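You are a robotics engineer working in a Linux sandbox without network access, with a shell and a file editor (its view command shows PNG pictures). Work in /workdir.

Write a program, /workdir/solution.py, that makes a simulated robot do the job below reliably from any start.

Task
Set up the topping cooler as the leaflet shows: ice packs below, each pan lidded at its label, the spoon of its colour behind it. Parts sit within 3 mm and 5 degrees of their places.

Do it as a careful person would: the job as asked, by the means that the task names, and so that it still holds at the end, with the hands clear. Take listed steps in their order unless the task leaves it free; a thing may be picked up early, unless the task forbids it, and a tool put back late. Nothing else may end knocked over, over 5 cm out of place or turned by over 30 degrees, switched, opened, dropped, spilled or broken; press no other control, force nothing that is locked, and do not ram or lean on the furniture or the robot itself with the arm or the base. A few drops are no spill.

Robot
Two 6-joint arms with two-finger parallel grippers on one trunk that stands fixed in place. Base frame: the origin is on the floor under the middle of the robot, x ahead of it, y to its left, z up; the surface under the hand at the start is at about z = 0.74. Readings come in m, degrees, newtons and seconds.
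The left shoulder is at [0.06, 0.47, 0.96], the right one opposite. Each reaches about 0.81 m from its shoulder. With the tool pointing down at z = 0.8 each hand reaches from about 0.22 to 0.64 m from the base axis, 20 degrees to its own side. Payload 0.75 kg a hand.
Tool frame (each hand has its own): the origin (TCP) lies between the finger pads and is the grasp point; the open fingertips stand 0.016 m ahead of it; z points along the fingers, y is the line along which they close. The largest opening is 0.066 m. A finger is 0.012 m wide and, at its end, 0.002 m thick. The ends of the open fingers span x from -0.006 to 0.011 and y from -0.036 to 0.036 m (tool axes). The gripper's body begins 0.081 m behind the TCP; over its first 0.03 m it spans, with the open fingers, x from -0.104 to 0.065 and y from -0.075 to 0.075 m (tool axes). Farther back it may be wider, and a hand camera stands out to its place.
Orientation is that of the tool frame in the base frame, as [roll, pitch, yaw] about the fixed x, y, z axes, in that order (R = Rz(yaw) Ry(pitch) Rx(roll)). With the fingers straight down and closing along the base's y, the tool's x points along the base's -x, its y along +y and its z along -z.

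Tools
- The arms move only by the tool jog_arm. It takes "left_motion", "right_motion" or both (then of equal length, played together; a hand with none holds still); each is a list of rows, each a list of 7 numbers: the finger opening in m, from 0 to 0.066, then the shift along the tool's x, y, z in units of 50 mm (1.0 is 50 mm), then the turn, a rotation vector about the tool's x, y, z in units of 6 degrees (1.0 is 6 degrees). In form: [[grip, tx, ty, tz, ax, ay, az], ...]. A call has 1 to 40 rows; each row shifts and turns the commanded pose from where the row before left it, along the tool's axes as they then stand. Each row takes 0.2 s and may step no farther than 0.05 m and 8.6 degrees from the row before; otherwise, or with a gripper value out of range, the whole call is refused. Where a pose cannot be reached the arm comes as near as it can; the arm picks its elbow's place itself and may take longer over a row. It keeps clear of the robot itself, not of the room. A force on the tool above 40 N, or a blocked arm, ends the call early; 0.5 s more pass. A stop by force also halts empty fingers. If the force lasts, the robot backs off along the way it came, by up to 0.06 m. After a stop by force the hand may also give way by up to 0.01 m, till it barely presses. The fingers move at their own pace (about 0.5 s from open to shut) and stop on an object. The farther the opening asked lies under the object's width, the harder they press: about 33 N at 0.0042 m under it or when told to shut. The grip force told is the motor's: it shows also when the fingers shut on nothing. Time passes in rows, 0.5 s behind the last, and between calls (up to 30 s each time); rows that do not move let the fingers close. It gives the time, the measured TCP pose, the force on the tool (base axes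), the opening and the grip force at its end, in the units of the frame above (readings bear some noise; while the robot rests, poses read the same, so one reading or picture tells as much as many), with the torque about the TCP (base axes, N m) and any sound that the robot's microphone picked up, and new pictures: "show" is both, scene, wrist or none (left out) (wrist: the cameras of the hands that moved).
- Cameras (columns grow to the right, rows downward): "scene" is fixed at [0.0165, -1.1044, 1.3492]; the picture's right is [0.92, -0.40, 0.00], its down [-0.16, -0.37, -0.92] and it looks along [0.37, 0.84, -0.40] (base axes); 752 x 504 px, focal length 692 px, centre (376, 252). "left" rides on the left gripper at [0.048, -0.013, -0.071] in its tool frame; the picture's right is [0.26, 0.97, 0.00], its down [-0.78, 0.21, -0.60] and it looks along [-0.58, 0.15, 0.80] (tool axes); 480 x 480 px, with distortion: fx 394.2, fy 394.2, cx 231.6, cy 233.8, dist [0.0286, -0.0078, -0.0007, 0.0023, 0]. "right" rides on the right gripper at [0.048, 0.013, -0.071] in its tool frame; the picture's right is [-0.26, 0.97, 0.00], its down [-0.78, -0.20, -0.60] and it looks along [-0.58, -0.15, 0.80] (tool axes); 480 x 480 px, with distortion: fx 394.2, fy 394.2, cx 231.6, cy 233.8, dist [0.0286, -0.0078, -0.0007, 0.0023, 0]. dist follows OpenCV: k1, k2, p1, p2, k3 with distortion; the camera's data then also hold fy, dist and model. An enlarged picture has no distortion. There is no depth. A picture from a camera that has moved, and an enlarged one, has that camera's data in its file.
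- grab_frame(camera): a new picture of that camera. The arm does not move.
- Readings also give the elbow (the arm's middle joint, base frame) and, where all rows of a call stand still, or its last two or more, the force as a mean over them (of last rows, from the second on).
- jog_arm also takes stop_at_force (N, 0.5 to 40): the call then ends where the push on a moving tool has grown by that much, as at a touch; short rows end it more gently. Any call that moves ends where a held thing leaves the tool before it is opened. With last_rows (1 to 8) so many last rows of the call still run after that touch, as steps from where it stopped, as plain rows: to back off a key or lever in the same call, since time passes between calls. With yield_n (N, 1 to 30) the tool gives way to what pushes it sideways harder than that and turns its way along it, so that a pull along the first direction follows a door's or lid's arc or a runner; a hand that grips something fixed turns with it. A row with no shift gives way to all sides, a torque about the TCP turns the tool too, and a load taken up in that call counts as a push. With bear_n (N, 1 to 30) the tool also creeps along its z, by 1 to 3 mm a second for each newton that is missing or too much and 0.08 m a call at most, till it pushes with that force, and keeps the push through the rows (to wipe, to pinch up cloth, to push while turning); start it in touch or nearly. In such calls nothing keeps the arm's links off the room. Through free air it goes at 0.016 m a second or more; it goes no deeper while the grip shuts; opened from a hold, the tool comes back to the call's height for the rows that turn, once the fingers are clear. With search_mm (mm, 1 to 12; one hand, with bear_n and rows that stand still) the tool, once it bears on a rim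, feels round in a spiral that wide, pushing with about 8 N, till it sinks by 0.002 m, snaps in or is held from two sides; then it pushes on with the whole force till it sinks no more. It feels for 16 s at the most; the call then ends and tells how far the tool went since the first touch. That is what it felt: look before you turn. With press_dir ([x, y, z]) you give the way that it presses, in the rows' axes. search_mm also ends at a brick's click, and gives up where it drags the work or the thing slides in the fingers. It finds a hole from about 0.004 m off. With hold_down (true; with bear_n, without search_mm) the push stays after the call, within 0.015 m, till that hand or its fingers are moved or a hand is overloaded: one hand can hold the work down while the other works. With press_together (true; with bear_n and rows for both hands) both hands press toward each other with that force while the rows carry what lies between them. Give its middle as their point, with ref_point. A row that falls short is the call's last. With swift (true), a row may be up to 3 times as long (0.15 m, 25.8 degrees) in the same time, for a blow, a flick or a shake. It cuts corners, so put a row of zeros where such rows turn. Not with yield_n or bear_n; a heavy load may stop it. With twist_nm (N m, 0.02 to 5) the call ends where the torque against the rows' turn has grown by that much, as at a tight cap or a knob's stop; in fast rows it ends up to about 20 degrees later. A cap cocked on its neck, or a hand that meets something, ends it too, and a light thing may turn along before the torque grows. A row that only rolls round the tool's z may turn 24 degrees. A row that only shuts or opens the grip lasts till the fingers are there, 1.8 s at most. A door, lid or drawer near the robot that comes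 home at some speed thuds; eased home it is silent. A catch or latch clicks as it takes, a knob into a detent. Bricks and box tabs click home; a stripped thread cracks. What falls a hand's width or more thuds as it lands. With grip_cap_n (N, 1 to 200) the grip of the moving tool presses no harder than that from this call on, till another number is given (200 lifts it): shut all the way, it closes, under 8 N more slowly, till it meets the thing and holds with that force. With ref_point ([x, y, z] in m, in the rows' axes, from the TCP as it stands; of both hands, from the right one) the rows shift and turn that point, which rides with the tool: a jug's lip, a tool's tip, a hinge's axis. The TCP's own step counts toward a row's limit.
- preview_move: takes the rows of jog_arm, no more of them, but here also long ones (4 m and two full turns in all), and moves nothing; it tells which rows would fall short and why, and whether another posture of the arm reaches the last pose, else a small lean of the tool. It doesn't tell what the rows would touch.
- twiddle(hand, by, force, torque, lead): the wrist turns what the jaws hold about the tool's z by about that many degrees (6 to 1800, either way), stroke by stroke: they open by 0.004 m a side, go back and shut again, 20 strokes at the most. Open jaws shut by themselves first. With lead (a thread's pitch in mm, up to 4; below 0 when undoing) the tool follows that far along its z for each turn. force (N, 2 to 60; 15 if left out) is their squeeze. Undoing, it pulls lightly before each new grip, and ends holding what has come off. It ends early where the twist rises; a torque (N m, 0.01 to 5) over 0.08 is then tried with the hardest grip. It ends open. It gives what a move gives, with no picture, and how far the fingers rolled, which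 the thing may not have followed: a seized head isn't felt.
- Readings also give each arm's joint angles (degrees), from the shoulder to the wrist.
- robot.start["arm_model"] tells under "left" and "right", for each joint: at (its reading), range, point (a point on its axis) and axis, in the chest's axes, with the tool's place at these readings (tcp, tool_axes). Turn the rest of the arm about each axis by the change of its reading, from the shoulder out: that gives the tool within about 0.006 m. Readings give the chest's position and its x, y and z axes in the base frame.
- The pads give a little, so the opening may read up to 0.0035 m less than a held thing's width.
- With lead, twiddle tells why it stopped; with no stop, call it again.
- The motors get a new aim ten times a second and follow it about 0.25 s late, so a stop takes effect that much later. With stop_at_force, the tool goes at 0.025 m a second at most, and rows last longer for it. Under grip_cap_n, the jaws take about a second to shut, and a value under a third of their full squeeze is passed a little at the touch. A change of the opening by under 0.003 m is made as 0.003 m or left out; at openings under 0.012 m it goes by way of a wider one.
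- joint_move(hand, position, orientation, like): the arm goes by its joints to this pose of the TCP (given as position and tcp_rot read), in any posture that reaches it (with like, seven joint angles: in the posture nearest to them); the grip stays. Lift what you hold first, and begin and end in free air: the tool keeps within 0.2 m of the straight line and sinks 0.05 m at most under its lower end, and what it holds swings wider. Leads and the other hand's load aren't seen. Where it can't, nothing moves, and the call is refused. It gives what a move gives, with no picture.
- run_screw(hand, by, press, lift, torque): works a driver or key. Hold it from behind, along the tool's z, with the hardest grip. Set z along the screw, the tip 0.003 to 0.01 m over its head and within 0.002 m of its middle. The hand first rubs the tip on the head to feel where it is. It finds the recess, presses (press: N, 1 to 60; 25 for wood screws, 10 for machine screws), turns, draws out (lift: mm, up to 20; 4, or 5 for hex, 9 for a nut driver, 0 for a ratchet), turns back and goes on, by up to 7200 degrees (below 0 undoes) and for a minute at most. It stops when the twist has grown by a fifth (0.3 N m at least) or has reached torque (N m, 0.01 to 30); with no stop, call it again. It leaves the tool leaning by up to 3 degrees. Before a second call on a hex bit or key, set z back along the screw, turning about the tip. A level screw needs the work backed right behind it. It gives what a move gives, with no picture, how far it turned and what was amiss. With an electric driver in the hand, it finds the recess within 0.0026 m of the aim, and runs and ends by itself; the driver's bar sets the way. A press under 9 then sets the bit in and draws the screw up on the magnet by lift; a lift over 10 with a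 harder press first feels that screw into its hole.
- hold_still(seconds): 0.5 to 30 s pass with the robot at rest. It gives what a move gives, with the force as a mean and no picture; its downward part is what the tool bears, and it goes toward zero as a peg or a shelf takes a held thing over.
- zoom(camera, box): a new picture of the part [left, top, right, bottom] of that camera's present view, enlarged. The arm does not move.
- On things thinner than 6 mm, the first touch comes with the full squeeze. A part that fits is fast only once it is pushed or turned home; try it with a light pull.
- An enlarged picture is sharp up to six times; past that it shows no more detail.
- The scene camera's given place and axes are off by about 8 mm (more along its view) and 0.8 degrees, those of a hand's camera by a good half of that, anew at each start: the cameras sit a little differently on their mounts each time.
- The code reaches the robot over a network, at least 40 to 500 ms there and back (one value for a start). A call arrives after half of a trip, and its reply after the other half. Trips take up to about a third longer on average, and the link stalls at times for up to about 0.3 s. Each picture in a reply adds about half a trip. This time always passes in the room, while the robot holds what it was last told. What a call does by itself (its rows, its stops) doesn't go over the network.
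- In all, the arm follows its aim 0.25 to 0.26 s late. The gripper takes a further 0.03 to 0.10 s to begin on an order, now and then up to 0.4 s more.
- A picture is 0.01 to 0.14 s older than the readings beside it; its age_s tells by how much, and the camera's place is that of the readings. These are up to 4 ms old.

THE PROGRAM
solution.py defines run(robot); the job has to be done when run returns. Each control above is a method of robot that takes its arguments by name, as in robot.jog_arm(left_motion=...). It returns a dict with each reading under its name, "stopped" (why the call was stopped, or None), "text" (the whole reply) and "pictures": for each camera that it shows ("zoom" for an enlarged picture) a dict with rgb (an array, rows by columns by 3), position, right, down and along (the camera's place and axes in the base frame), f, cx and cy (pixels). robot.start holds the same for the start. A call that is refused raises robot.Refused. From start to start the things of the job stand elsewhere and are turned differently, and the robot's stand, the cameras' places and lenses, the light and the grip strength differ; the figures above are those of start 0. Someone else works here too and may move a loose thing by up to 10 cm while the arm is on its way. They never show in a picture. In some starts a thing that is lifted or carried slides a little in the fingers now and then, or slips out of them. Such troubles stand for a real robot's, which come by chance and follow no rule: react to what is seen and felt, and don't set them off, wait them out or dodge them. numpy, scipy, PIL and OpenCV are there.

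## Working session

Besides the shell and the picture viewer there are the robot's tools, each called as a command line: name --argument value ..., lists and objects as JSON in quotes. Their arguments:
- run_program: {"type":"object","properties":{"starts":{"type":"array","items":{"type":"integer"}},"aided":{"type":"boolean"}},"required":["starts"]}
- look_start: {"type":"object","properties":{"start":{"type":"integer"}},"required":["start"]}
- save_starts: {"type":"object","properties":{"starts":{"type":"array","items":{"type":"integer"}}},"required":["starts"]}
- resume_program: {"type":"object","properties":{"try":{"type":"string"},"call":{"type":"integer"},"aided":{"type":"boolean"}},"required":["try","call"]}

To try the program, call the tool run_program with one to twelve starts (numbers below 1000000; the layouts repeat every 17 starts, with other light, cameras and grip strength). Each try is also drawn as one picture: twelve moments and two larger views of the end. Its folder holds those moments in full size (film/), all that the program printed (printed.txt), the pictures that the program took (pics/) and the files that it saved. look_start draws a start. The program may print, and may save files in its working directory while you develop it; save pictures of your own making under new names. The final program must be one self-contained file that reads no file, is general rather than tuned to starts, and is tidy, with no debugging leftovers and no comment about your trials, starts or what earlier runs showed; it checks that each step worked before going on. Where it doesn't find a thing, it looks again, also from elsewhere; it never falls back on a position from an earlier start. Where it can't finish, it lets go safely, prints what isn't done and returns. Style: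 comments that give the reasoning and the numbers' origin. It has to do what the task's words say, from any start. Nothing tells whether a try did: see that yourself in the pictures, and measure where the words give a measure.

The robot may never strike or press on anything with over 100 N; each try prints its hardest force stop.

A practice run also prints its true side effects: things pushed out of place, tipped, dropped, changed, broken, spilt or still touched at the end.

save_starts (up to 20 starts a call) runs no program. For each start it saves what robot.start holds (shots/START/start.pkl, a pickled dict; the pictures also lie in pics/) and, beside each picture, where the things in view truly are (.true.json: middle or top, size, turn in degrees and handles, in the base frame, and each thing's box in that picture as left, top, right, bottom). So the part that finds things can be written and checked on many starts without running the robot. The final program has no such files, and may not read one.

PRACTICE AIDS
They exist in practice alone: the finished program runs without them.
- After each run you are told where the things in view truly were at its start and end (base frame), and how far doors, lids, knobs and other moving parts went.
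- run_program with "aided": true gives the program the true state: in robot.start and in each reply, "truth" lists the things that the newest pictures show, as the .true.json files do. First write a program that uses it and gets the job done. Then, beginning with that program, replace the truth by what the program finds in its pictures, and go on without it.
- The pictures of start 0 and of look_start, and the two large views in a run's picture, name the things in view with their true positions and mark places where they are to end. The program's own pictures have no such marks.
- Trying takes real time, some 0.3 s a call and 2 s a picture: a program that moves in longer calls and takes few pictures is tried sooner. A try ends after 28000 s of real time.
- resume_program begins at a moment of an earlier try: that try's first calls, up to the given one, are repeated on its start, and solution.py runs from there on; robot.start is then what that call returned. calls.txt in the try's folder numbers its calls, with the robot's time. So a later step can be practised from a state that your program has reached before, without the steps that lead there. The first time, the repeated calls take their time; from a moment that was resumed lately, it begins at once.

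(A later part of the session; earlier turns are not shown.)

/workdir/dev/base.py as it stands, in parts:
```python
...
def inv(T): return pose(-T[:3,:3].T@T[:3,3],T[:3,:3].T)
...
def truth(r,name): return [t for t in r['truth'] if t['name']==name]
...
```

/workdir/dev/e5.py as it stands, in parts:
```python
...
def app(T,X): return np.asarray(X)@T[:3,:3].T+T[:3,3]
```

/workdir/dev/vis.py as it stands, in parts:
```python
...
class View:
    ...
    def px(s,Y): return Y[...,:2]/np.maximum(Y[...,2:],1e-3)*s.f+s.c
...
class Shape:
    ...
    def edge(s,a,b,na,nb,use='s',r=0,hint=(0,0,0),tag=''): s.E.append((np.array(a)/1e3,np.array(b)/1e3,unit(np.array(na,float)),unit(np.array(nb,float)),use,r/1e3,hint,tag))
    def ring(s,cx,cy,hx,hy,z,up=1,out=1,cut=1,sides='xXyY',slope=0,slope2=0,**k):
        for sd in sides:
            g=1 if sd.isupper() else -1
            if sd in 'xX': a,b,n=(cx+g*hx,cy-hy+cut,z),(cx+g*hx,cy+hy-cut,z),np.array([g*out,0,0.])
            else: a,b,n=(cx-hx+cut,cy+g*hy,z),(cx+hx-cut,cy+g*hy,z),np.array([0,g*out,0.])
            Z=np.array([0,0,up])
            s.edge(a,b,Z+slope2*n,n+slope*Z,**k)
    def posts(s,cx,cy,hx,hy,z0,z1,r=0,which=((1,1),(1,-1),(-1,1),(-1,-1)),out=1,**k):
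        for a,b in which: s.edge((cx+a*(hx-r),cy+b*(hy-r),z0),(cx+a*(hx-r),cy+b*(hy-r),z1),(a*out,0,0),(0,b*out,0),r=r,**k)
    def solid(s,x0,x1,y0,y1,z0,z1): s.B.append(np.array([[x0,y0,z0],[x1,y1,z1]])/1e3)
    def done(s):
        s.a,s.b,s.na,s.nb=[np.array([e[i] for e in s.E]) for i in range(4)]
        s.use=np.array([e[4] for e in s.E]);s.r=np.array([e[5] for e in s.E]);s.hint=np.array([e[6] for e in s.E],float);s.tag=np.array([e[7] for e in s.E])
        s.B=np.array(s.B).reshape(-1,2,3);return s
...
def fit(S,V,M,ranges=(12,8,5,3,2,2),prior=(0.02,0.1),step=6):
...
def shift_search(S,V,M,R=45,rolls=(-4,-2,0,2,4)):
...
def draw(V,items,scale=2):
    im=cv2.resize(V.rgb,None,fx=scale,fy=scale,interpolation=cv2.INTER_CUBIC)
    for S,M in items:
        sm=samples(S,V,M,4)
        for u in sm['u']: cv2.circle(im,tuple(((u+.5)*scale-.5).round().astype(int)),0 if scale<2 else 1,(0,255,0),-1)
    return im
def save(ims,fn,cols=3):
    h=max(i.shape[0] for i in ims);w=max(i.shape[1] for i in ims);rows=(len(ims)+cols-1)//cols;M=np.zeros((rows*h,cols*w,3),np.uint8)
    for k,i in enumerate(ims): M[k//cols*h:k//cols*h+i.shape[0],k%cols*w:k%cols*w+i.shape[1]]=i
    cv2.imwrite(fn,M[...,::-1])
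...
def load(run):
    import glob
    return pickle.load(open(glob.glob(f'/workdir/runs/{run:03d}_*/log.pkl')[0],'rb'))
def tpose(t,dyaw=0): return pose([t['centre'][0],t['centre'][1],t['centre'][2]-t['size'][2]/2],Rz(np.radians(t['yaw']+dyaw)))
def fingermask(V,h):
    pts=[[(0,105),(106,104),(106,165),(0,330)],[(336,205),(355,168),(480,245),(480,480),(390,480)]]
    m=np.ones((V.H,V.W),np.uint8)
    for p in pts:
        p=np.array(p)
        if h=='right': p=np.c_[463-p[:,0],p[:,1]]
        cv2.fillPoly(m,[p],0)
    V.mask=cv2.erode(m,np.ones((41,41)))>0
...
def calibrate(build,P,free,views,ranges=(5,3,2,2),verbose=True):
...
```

View /workdir/dev/m1.png

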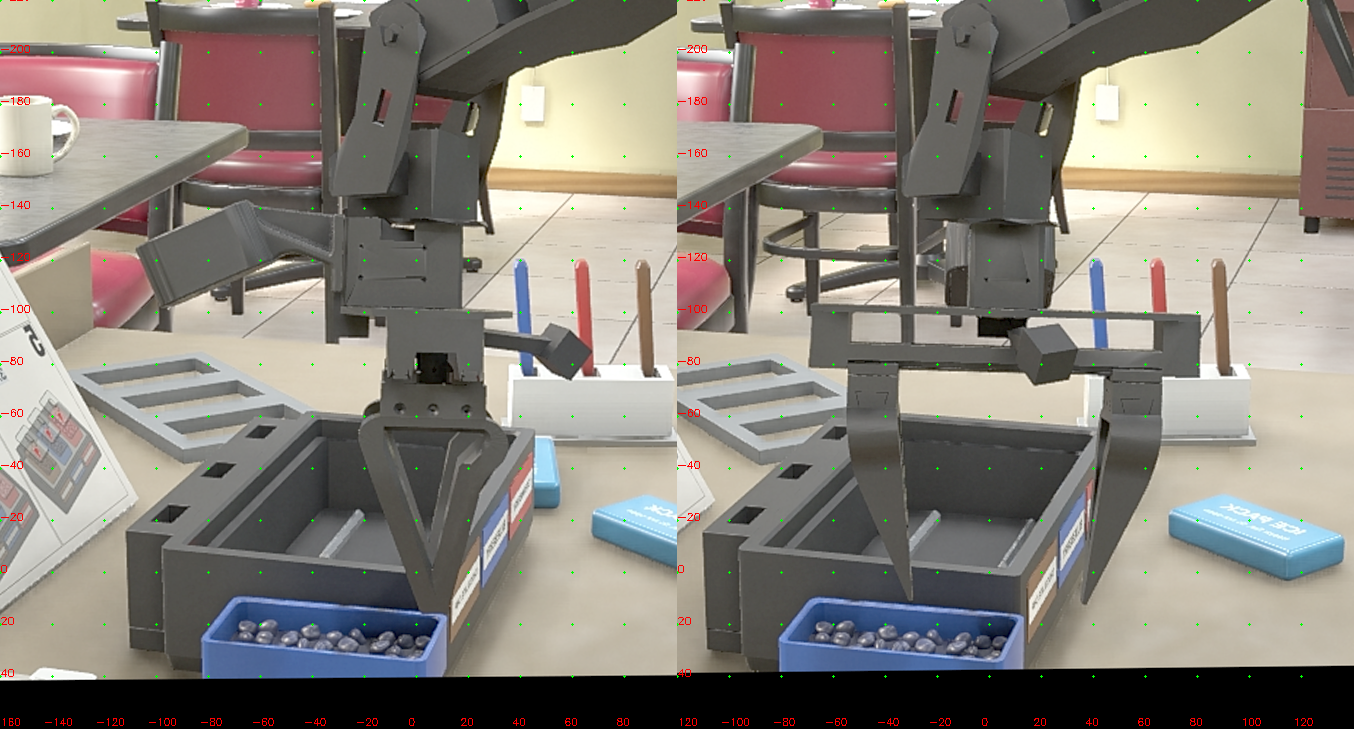

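View /workdir/dev/m2.png

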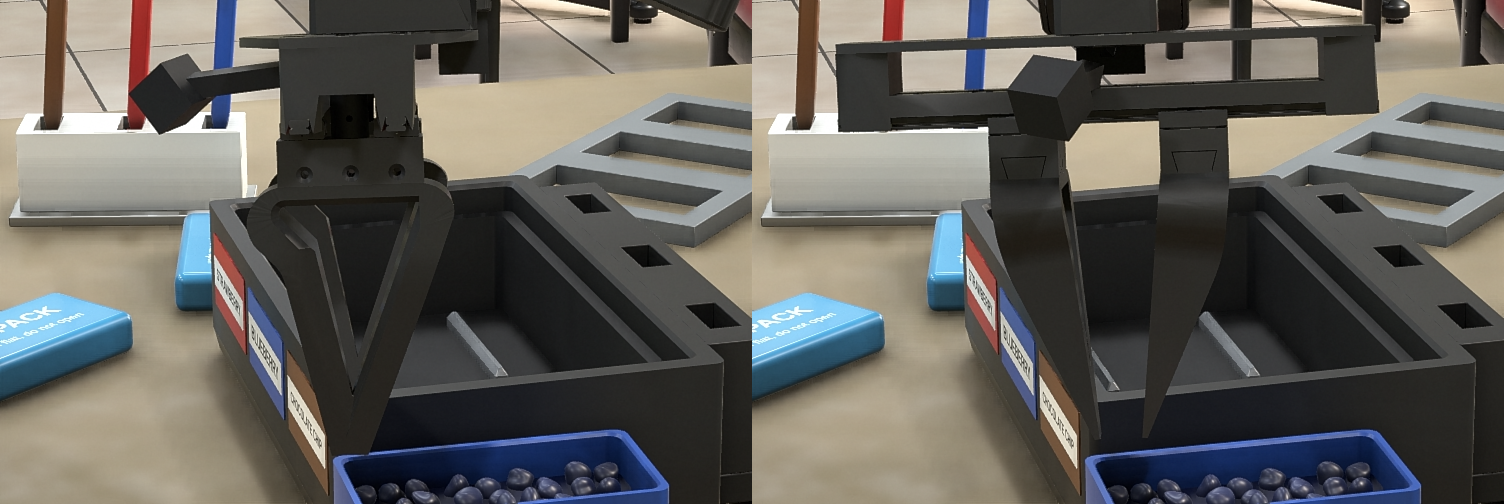

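View /workdir/dev/m3.png

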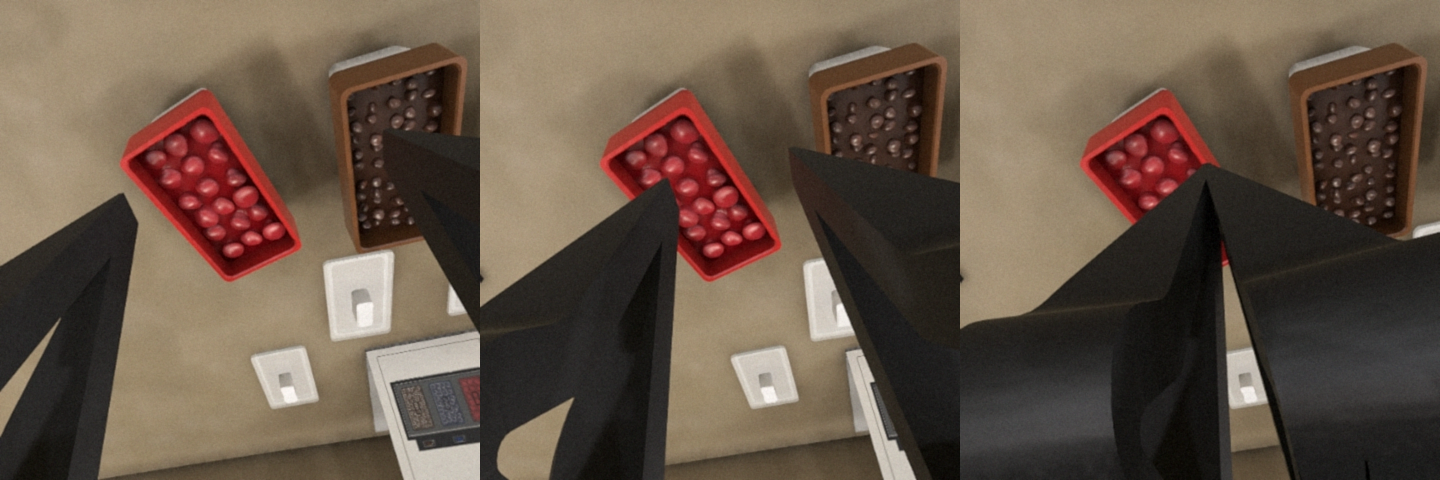

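```bash
cd /workdir/dev; cat >> models.py <<'E'
FP=dict(xc=2.5,a=4,m=0.37,k=0.07,n=0.4,zt=16,y0=0,t0=1,m2=0.37,a2=4,w=66)
def fingers(P):
    g=type('o',(),P);S=Shape()
    for s in(-1,1):
        def pt(sx,outer,d): return np.array([g.xc+sx*((g.a2+g.m2*d) if outer else (g.a+g.m*d)),s*(g.w/2+g.y0+(g.t0+g.n*d if outer else g.k*d)),g.zt-d])
        ni=(0,-s,g.k);no=(0,s,g.n)
        for sx in(-1,1):
            S.edge(pt(sx,0,2),pt(sx,0,48),ni,(sx,0,g.m),hint=K)
            S.edge(pt(sx,1,2),pt(sx,1,35),no,(sx,0,g.m),hint=K)
        S.edge(pt(-1,0,0)+[1,0,0],pt(1,0,0)-[1,0,0],ni,(0,0,1),hint=K)
    return S.done()
PP=dict(hx=55,hy=29,top=60,ix=52.5,iy=26.5,zc=34,r=4,tx=51,ty=25,bx=48,by=22,zb=10)
def pan(P,hint=(0,0,0)):
    g=type('o',(),P);S=Shape()
    S.ring(0,0,g.hx,g.hy,g.top,cut=5,use='b');S.ring(0,0,g.ix,g.iy,g.top,out=-1,cut=4,use='s',hint=W)
    S.ring(0,0,g.hx,g.hy,g.zc,up=-1,cut=5,use='s');S.posts(0,0,g.hx,g.hy,g.zc+2,g.top-2,r=g.r)
    S.posts(0,0,g.tx,g.ty,g.zb+2,g.zc-2,r=3);S.ring(0,0,g.bx,g.by,0,up=-1,slope=-0.3,cut=5,use='s',hint=W)
    S.solid(-54,54,-28,28,g.zc+.5,48);S.solid(-50,50,-24,24,10,48)
    return S.done()
LP=dict(hx=55,hy=29,z0=5,z1=8,kx=14,ky=6,kz=26,r=3,sx=50,sy=24)
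def lid(P):
    g=type('o',(),P);S=Shape()
    S.ring(0,0,g.hx,g.hy,g.z1,cut=5,use='s');S.ring(0,0,g.hx,g.hy,g.z0,up=-1,cut=5,use='s')
    S.ring(0,0,g.kx,g.ky,g.kz,cut=2.5,use='b',hint=W);S.posts(0,0,g.kx,g.ky,g.z1+1,g.kz-2,r=g.r);S.ring(0,0,g.kx,g.ky,g.z1,up=-1,cut=2.5,use='s')
    S.ring(0,0,g.sx,g.sy,0,up=-1,cut=5,use='s')
    S.solid(-13,13,-5,5,9,25)
    return S.done()
RP=dict(hx=120,hy=65,h=12,ox=26,oy=52,pitch=79)
def frame(P):
    g=type('o',(),P);S=Shape()
    S.ring(0,0,g.hx,g.hy,g.h,use='b');S.ring(0,0,g.hx,g.hy,0,up=-1,use='s');S.posts(0,0,g.hx,g.hy,1,11)
    for x in(-1,0,1): S.ring(x*g.pitch,0,g.ox,g.oy,g.h,out=-1,use='b');S.ring(x*g.pitch,0,g.ox,g.oy,0,up=-1,out=-1,use='s')
    for s in(-1,1):
        S.solid(-120,120,s*58.5-6,s*58.5+6,0,12);S.solid(s*112.5-7,s*112.5+7,-65,65,0,12);S.solid(s*39.5-13,s*39.5+13,-65,65,0,12)
    return S.done()
IP=dict(hx=52.5,hy=27,h=20,r=3,r2=5)
def ice(P):
    g=type('o',(),P);S=Shape();C=(-1,0.2,0.6)
    S.ring(0,0,g.hx-g.r,g.hy-g.r,g.h-g.r,cut=3,r=g.r,hint=C);S.ring(0,0,g.hx-g.r,g.hy-g.r,g.r,up=-1,cut=3,r=g.r,hint=C);S.posts(0,0,g.hx,g.hy,4,16,r=g.r2,hint=C)
    S.solid(-50,50,-24.5,24.5,2,18)
    return S.done()
E
cat > t4.py <<'E'
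from models import *
st,log=load(7)
def collect(tag,S,dyaw,zoomonly=False):
    views=[]
    for d in log:
        if d['tag']==tag and d['pictures']:
            c,p=list(d['pictures'].items())[0];V=View(p)
            if c!='zoom': fingermask(V,c)
            ts=truth(d,tag)
            if not ts: continue
            t=min(ts,key=lambda t:np.linalg.norm(V.px(app(inv(V.T),t['centre']))-[V.W/2,V.H/3]))
            M=inv(V.T)@tpose(t,dyaw);k=V.f/394
            M=shift_search(S,V,M,R=int(min(120,40*k)),rolls=(-6,-4,-2,0,2,4,6));M,q,n=fit(S,V,M,prior=(0.008,0.03),ranges=(16,12,8,5,3));views.append([V,M,(0.01,0.02)])
    return views
ims=[]
for tag,b,P,dy,free in (('strawberry pan',pan,PP,90,'ix iy zc r tx ty bx by hy'),('topping lid',lid,LP,90,'z0 z1 kx ky r hy'),('pan frame',frame,RP,0,'ox oy pitch h hy'),('ice pack',ice,IP,0,'r r2 hy')):
    views=collect(tag,b(P),dy)
    if b==pan: views+=collect('blueberry pan',b(P),dy)+collect('chocolate chip pan',b(P),dy)
    P=calibrate(b,P,free.split(),views,ranges=(8,5,3,2))
    ims+=[draw(V,[(b(P),M)],1) for V,M,_ in ([views[-1]] if b==pan else [views[0]])]
save(ims,'m1.png',2)
E
python3 t4.py
```

```text
ix=52.65(0.04) iy=27.01(0.05) zc=33.89(0.04) r=5.20(0.11) tx=50.34(2.67) ty=24.04(0.14) bx=48.00(0.13) by=21.89(0.11) hy=29.32(0.03)
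[0.85 0.69 0.71 0.83 0.72 0.88 0.88 0.66 0.28 0.85 0.98]
z0=6.02(0.04) z1=9.96(0.05) kx=16.32(0.06) ky=7.10(0.02) r=3.50(0.15) hy=28.80(0.02)
[0.69 0.63 0.66 0.8  0.87 0.98 0.56 0.91 0.79 0.98 0.51]
ox=25.35(0.02) oy=51.35(0.04) pitch=79.09(0.03) h=11.68(0.05) hy=64.86(0.04)
[0.78 0.89 0.9  0.98 0.98 0.97 0.98 0.93 0.98]
r=4.82(0.34) r2=3.80(0.59) hy=26.99(0.04)
[0.99 0.08 1.   0.99 1.   1.  ]
```

View /workdir/dev/m1.png

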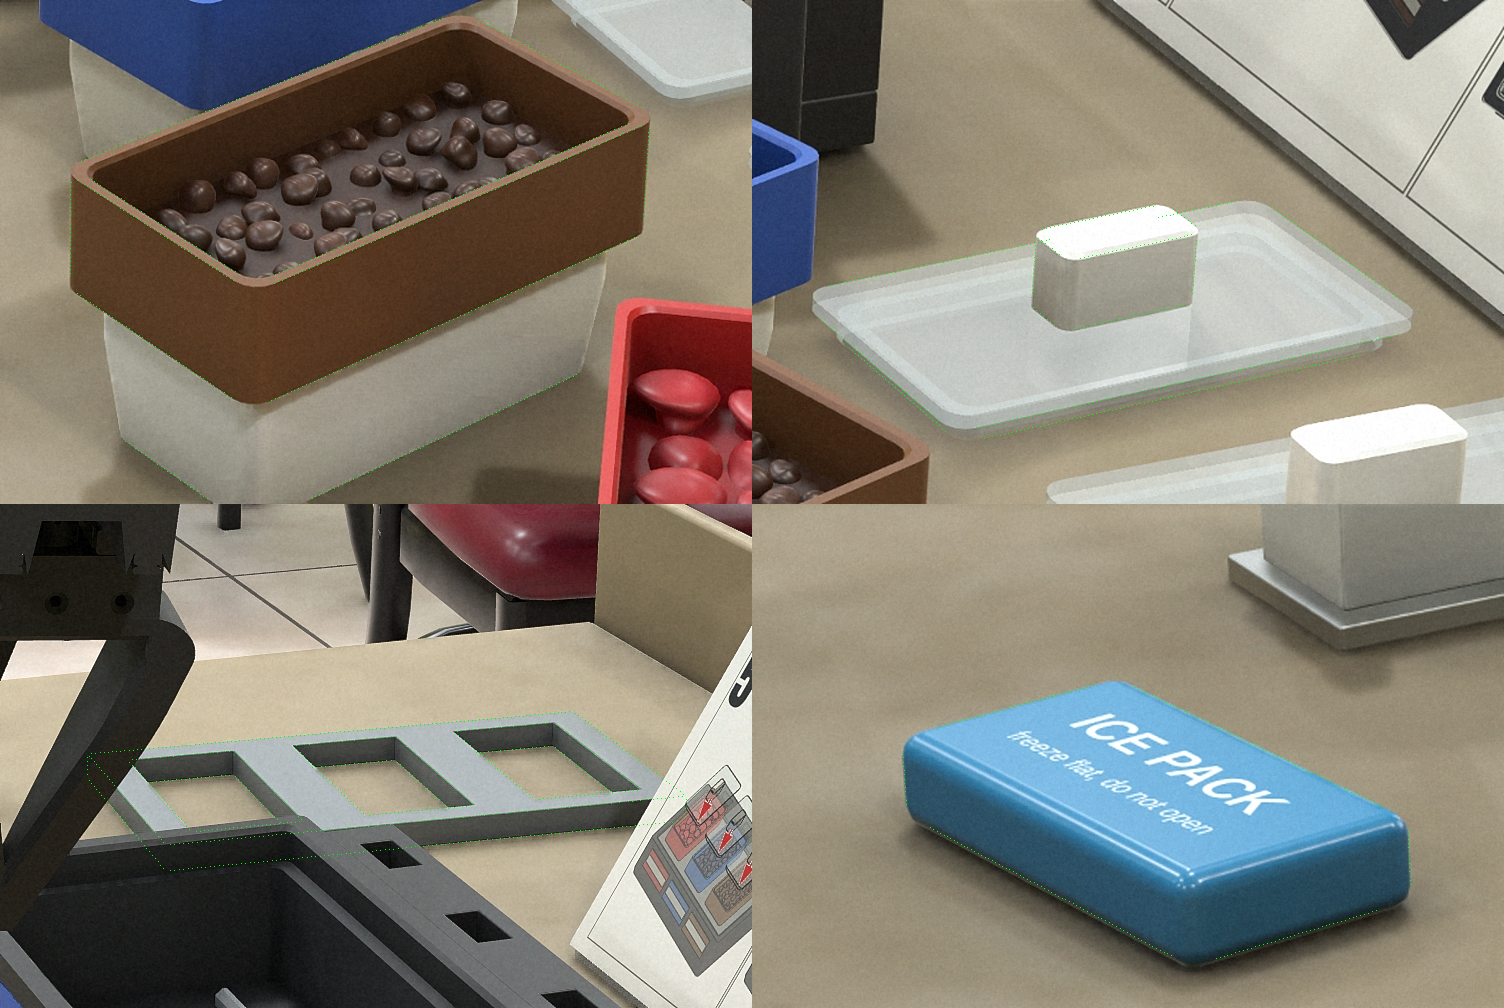

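```bash
cd /workdir; ls; ls dev runs; cat dev/base.py
```

```text
dev
pics
runs
shots
solution.py
start0
dev:
base.py
e1.py
e2.py
e3.py
e4.py
e5.py
err5.pkl
m1.png
m2.png
m3.png
models.py
mont.py
o.pkl
t1.py
t2.py
t3.py
t4.py
vis.py

runs:
002_start11
003_start11
004_start4
005_start13
006_start13
007_start8
008_start1
import numpy as np, pickle, time, json
from scipy.spatial.transform import Rotation as Rot
np.set_printoptions(precision=4,suppress=True,linewidth=160)
def pose(p,R):
    T=np.eye(4);T[:3,:3]=R;T[:3,3]=p;return T
def rpy(a): return Rot.from_euler('xyz',a,degrees=True).as_matrix()
def rv(v): return Rot.from_rotvec(v).as_matrix()
def logR(R): return Rot.from_matrix(R).as_rotvec()
def inv(T): return pose(-T[:3,:3].T@T[:3,3],T[:3,:3].T)
def tool(yaw,tilt=0,side=0):
    "yaw: heading in which the fingers lean by tilt"
    return rpy([0,0,yaw])@rpy([0,-tilt,0])@rpy([side,0,0])@np.diag([-1.,1,-1])
def reading(r,h): return pose(r[h+'_position'],rpy(r[h+'_tcp_rot']))
class Dev:
    def __init__(s,robot):
        s.robot=robot; s.r=robot.start; s.cmd={h:reading(s.r,h) for h in('left','right')}; s.grip={'left':0.066,'right':0.066}; s.log=[]
    def note(s,tag,r):
        s.r=r
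        d={k:v for k,v in r.items() if k not in('text',)}
        d['tag']=tag; d['cmd']={h:c.copy() for h,c in s.cmd.items()}
        s.log.append(d); return r
    def save(s): pickle.dump((s.robot.start,s.log),open('log.pkl','wb'))
    def rows(s,h,T,step=0.03,turn=6):
        A=s.cmd[h]; d=T[:3,3]-A[:3,3]; w=logR(A[:3,:3].T@T[:3,:3])
        n=int(max(1,np.ceil(np.linalg.norm(d)/step),np.ceil(np.degrees(np.linalg.norm(w))/turn)))
        out=[]
        for i in range(n):
            R=A[:3,:3]@rv(w*i/n)
            out.append([s.grip[h],*(R.T@d/n/0.05),*(np.degrees(w)/n/6)])
        return [[float(x) for x in r] for r in out]
    def go(s,h,T,tag='',step=0.03,turn=6,**kw):
        rows=s.rows(h,T,step,turn)
        while rows:
            r=s.robot.jog_arm(**{h+'_motion':rows[:40]},**kw); rows=rows[40:]
        s.cmd[h]=T.copy()
        if r['stopped']: print('STOPPED',r['stopped'])
        return s.note(tag,r)
    def err(s,h,T):
        M=reading(s.r,h); return np.r_[(M[:3,3]-T[:3,3])*1e3,np.degrees(logR(M[:3,:3]@T[:3,:3].T))]
    def fingers(s,h,w,**kw):
        s.grip[h]=w
        return s.note('fingers',s.robot.jog_arm(**{h+'_motion':[[w,0,0,0,0,0,0]]},**kw))
    def pic(s,c,tag=''): return s.note(tag,s.robot.grab_frame(camera=c))
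    def zoom(s,c,box,tag=''): return s.note(tag,s.robot.zoom(camera=c,box=[int(b) for b in box]))
SH={'left':np.array([0.06,0.47,0.96]),'right':np.array([0.06,-0.47,0.96])}
SG={'left':-1,'right':1}
def Rz(a): c,s=np.cos(a),np.sin(a); return np.array([[c,-s,0],[s,c,0],[0,0,1.]])
def Ry(a): c,s=np.cos(a),np.sin(a); return np.array([[c,0,s],[0,1.,0],[-s,0,c]])
UP=np.array([0.05955,0,0.3]);FORE=0.3;HAND=0.2
def fk(h,q):
    q=np.radians(q);s=SG[h]
    A=Rz(s*q[0]);F=A@Ry(q[1]+q[2]);W=SH[h]+A@Ry(q[1])@UP+F[:,2]*FORE
    R=F@Rz(s*q[3])@Ry(q[4])@Rz(s*q[5])
    return pose(W+R[:,2]*HAND,R)
def ik(h,T):
    s=SG[h];R=T[:3,:3];W=T[:3,3]-HAND*R[:,2]-SH[h]
    az=np.arctan2(W[1],W[0]);r=np.hypot(W[0],W[1]);d=np.linalg.norm(W);L=np.linalg.norm(UP)
    if d>L+FORE-1e-4: return None
    e=np.arctan2(W[2],r);a=np.arccos((L*L+d*d-FORE**2)/(2*L*d));b=np.arccos((FORE**2+d*d-L*L)/(2*FORE*d))
    q1=np.arctan2(UP[2],UP[0])-(e+a);q12=np.pi/2-(e-b)
    M=(Rz(az)@Ry(q12)).T@R
    q4=np.arccos(np.clip(M[2,2],-1,1));q3=np.arctan2(M[1,2],M[0,2]);q5=np.arctan2(M[2,1],-M[2,0])
    return np.degrees([s*az,q1,q12-q1,s*q3,q4,s*q5])
def okq(q): return q is not None and -104<q[1]<68 and 18<q[2]<175 and abs(q[3])<170 and q[4]<123 and abs(q[5])<170
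def qread(r,h): return np.array(r[h+'_joint angles'])[[0,1,3,4,5,6]]
def camtool(h):
    s=-SG[h]
    R=np.array([[0.2572*s,-0.7748,-0.5775],[0.9664,0.207*s,0.1525*s],[0.0014*s,-0.5974,0.802]])
    U,_,V=np.linalg.svd(R); return pose([0.0483,-0.013*s,-0.0706],U@V)
def look_pose(h,target,yaw,tilt,dist,pix=(231.6,200)):
    R=tool(yaw,tilt);X=camtool(h);ray=R@X[:3,:3]@np.array([(pix[0]-231.6)/394.2,(pix[1]-233.8)/394.2,1]);ray/=np.linalg.norm(ray)
    return pose(np.array(target)-ray*dist-R@X[:3,3],R)
def pathok(h,A,B):
    w=logR(A[:3,:3].T@B[:3,:3]);q0=None
    for t in np.linspace(0,1,15):
        q=ik(h,pose(A[:3,3]*(1-t)+B[:3,3]*t,A[:3,:3]@rv(w*t)))
        if not okq(q) or q[4]<12: return False
    return True
def truth(r,name): return [t for t in r['truth'] if t['name']==name]
def campose(p): return pose(p['position'],np.c_[p['right'],p['down'],p['along']])
def proj(p,X,C=None):
    C=campose(p) if C is None else C
    Y=(np.asarray(X,float)-C[:3,3])@C[:3,:3];u=Y[...,:2]/Y[...,2:]
    if 'dist' in p:
        k1,k2,p1,p2,k3=p['dist'];x,y=u[...,0],u[...,1];r=x*x+y*y;g=1+k1*r+k2*r*r+k3*r**3
        u=np.stack([x*g+2*p1*x*y+p2*(r+2*x*x),y*g+p1*(r+2*y*y)+2*p2*x*y],-1)
    return u*[p['f'],p.get('fy',p['f'])]+[p['cx'],p['cy']]
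def zoombox(p,X,size):
    H,W=p['rgb'].shape[:2];c=proj(p,X);hw=p['f']*size/np.linalg.norm(np.array(X)-p['position'])/2;hh=hw*H/W
    c=np.clip(c,[hw,hh],[W-hw,H-hh]);return [c[0]-hw,c[1]-hh,c[0]+hw,c[1]+hh]
```

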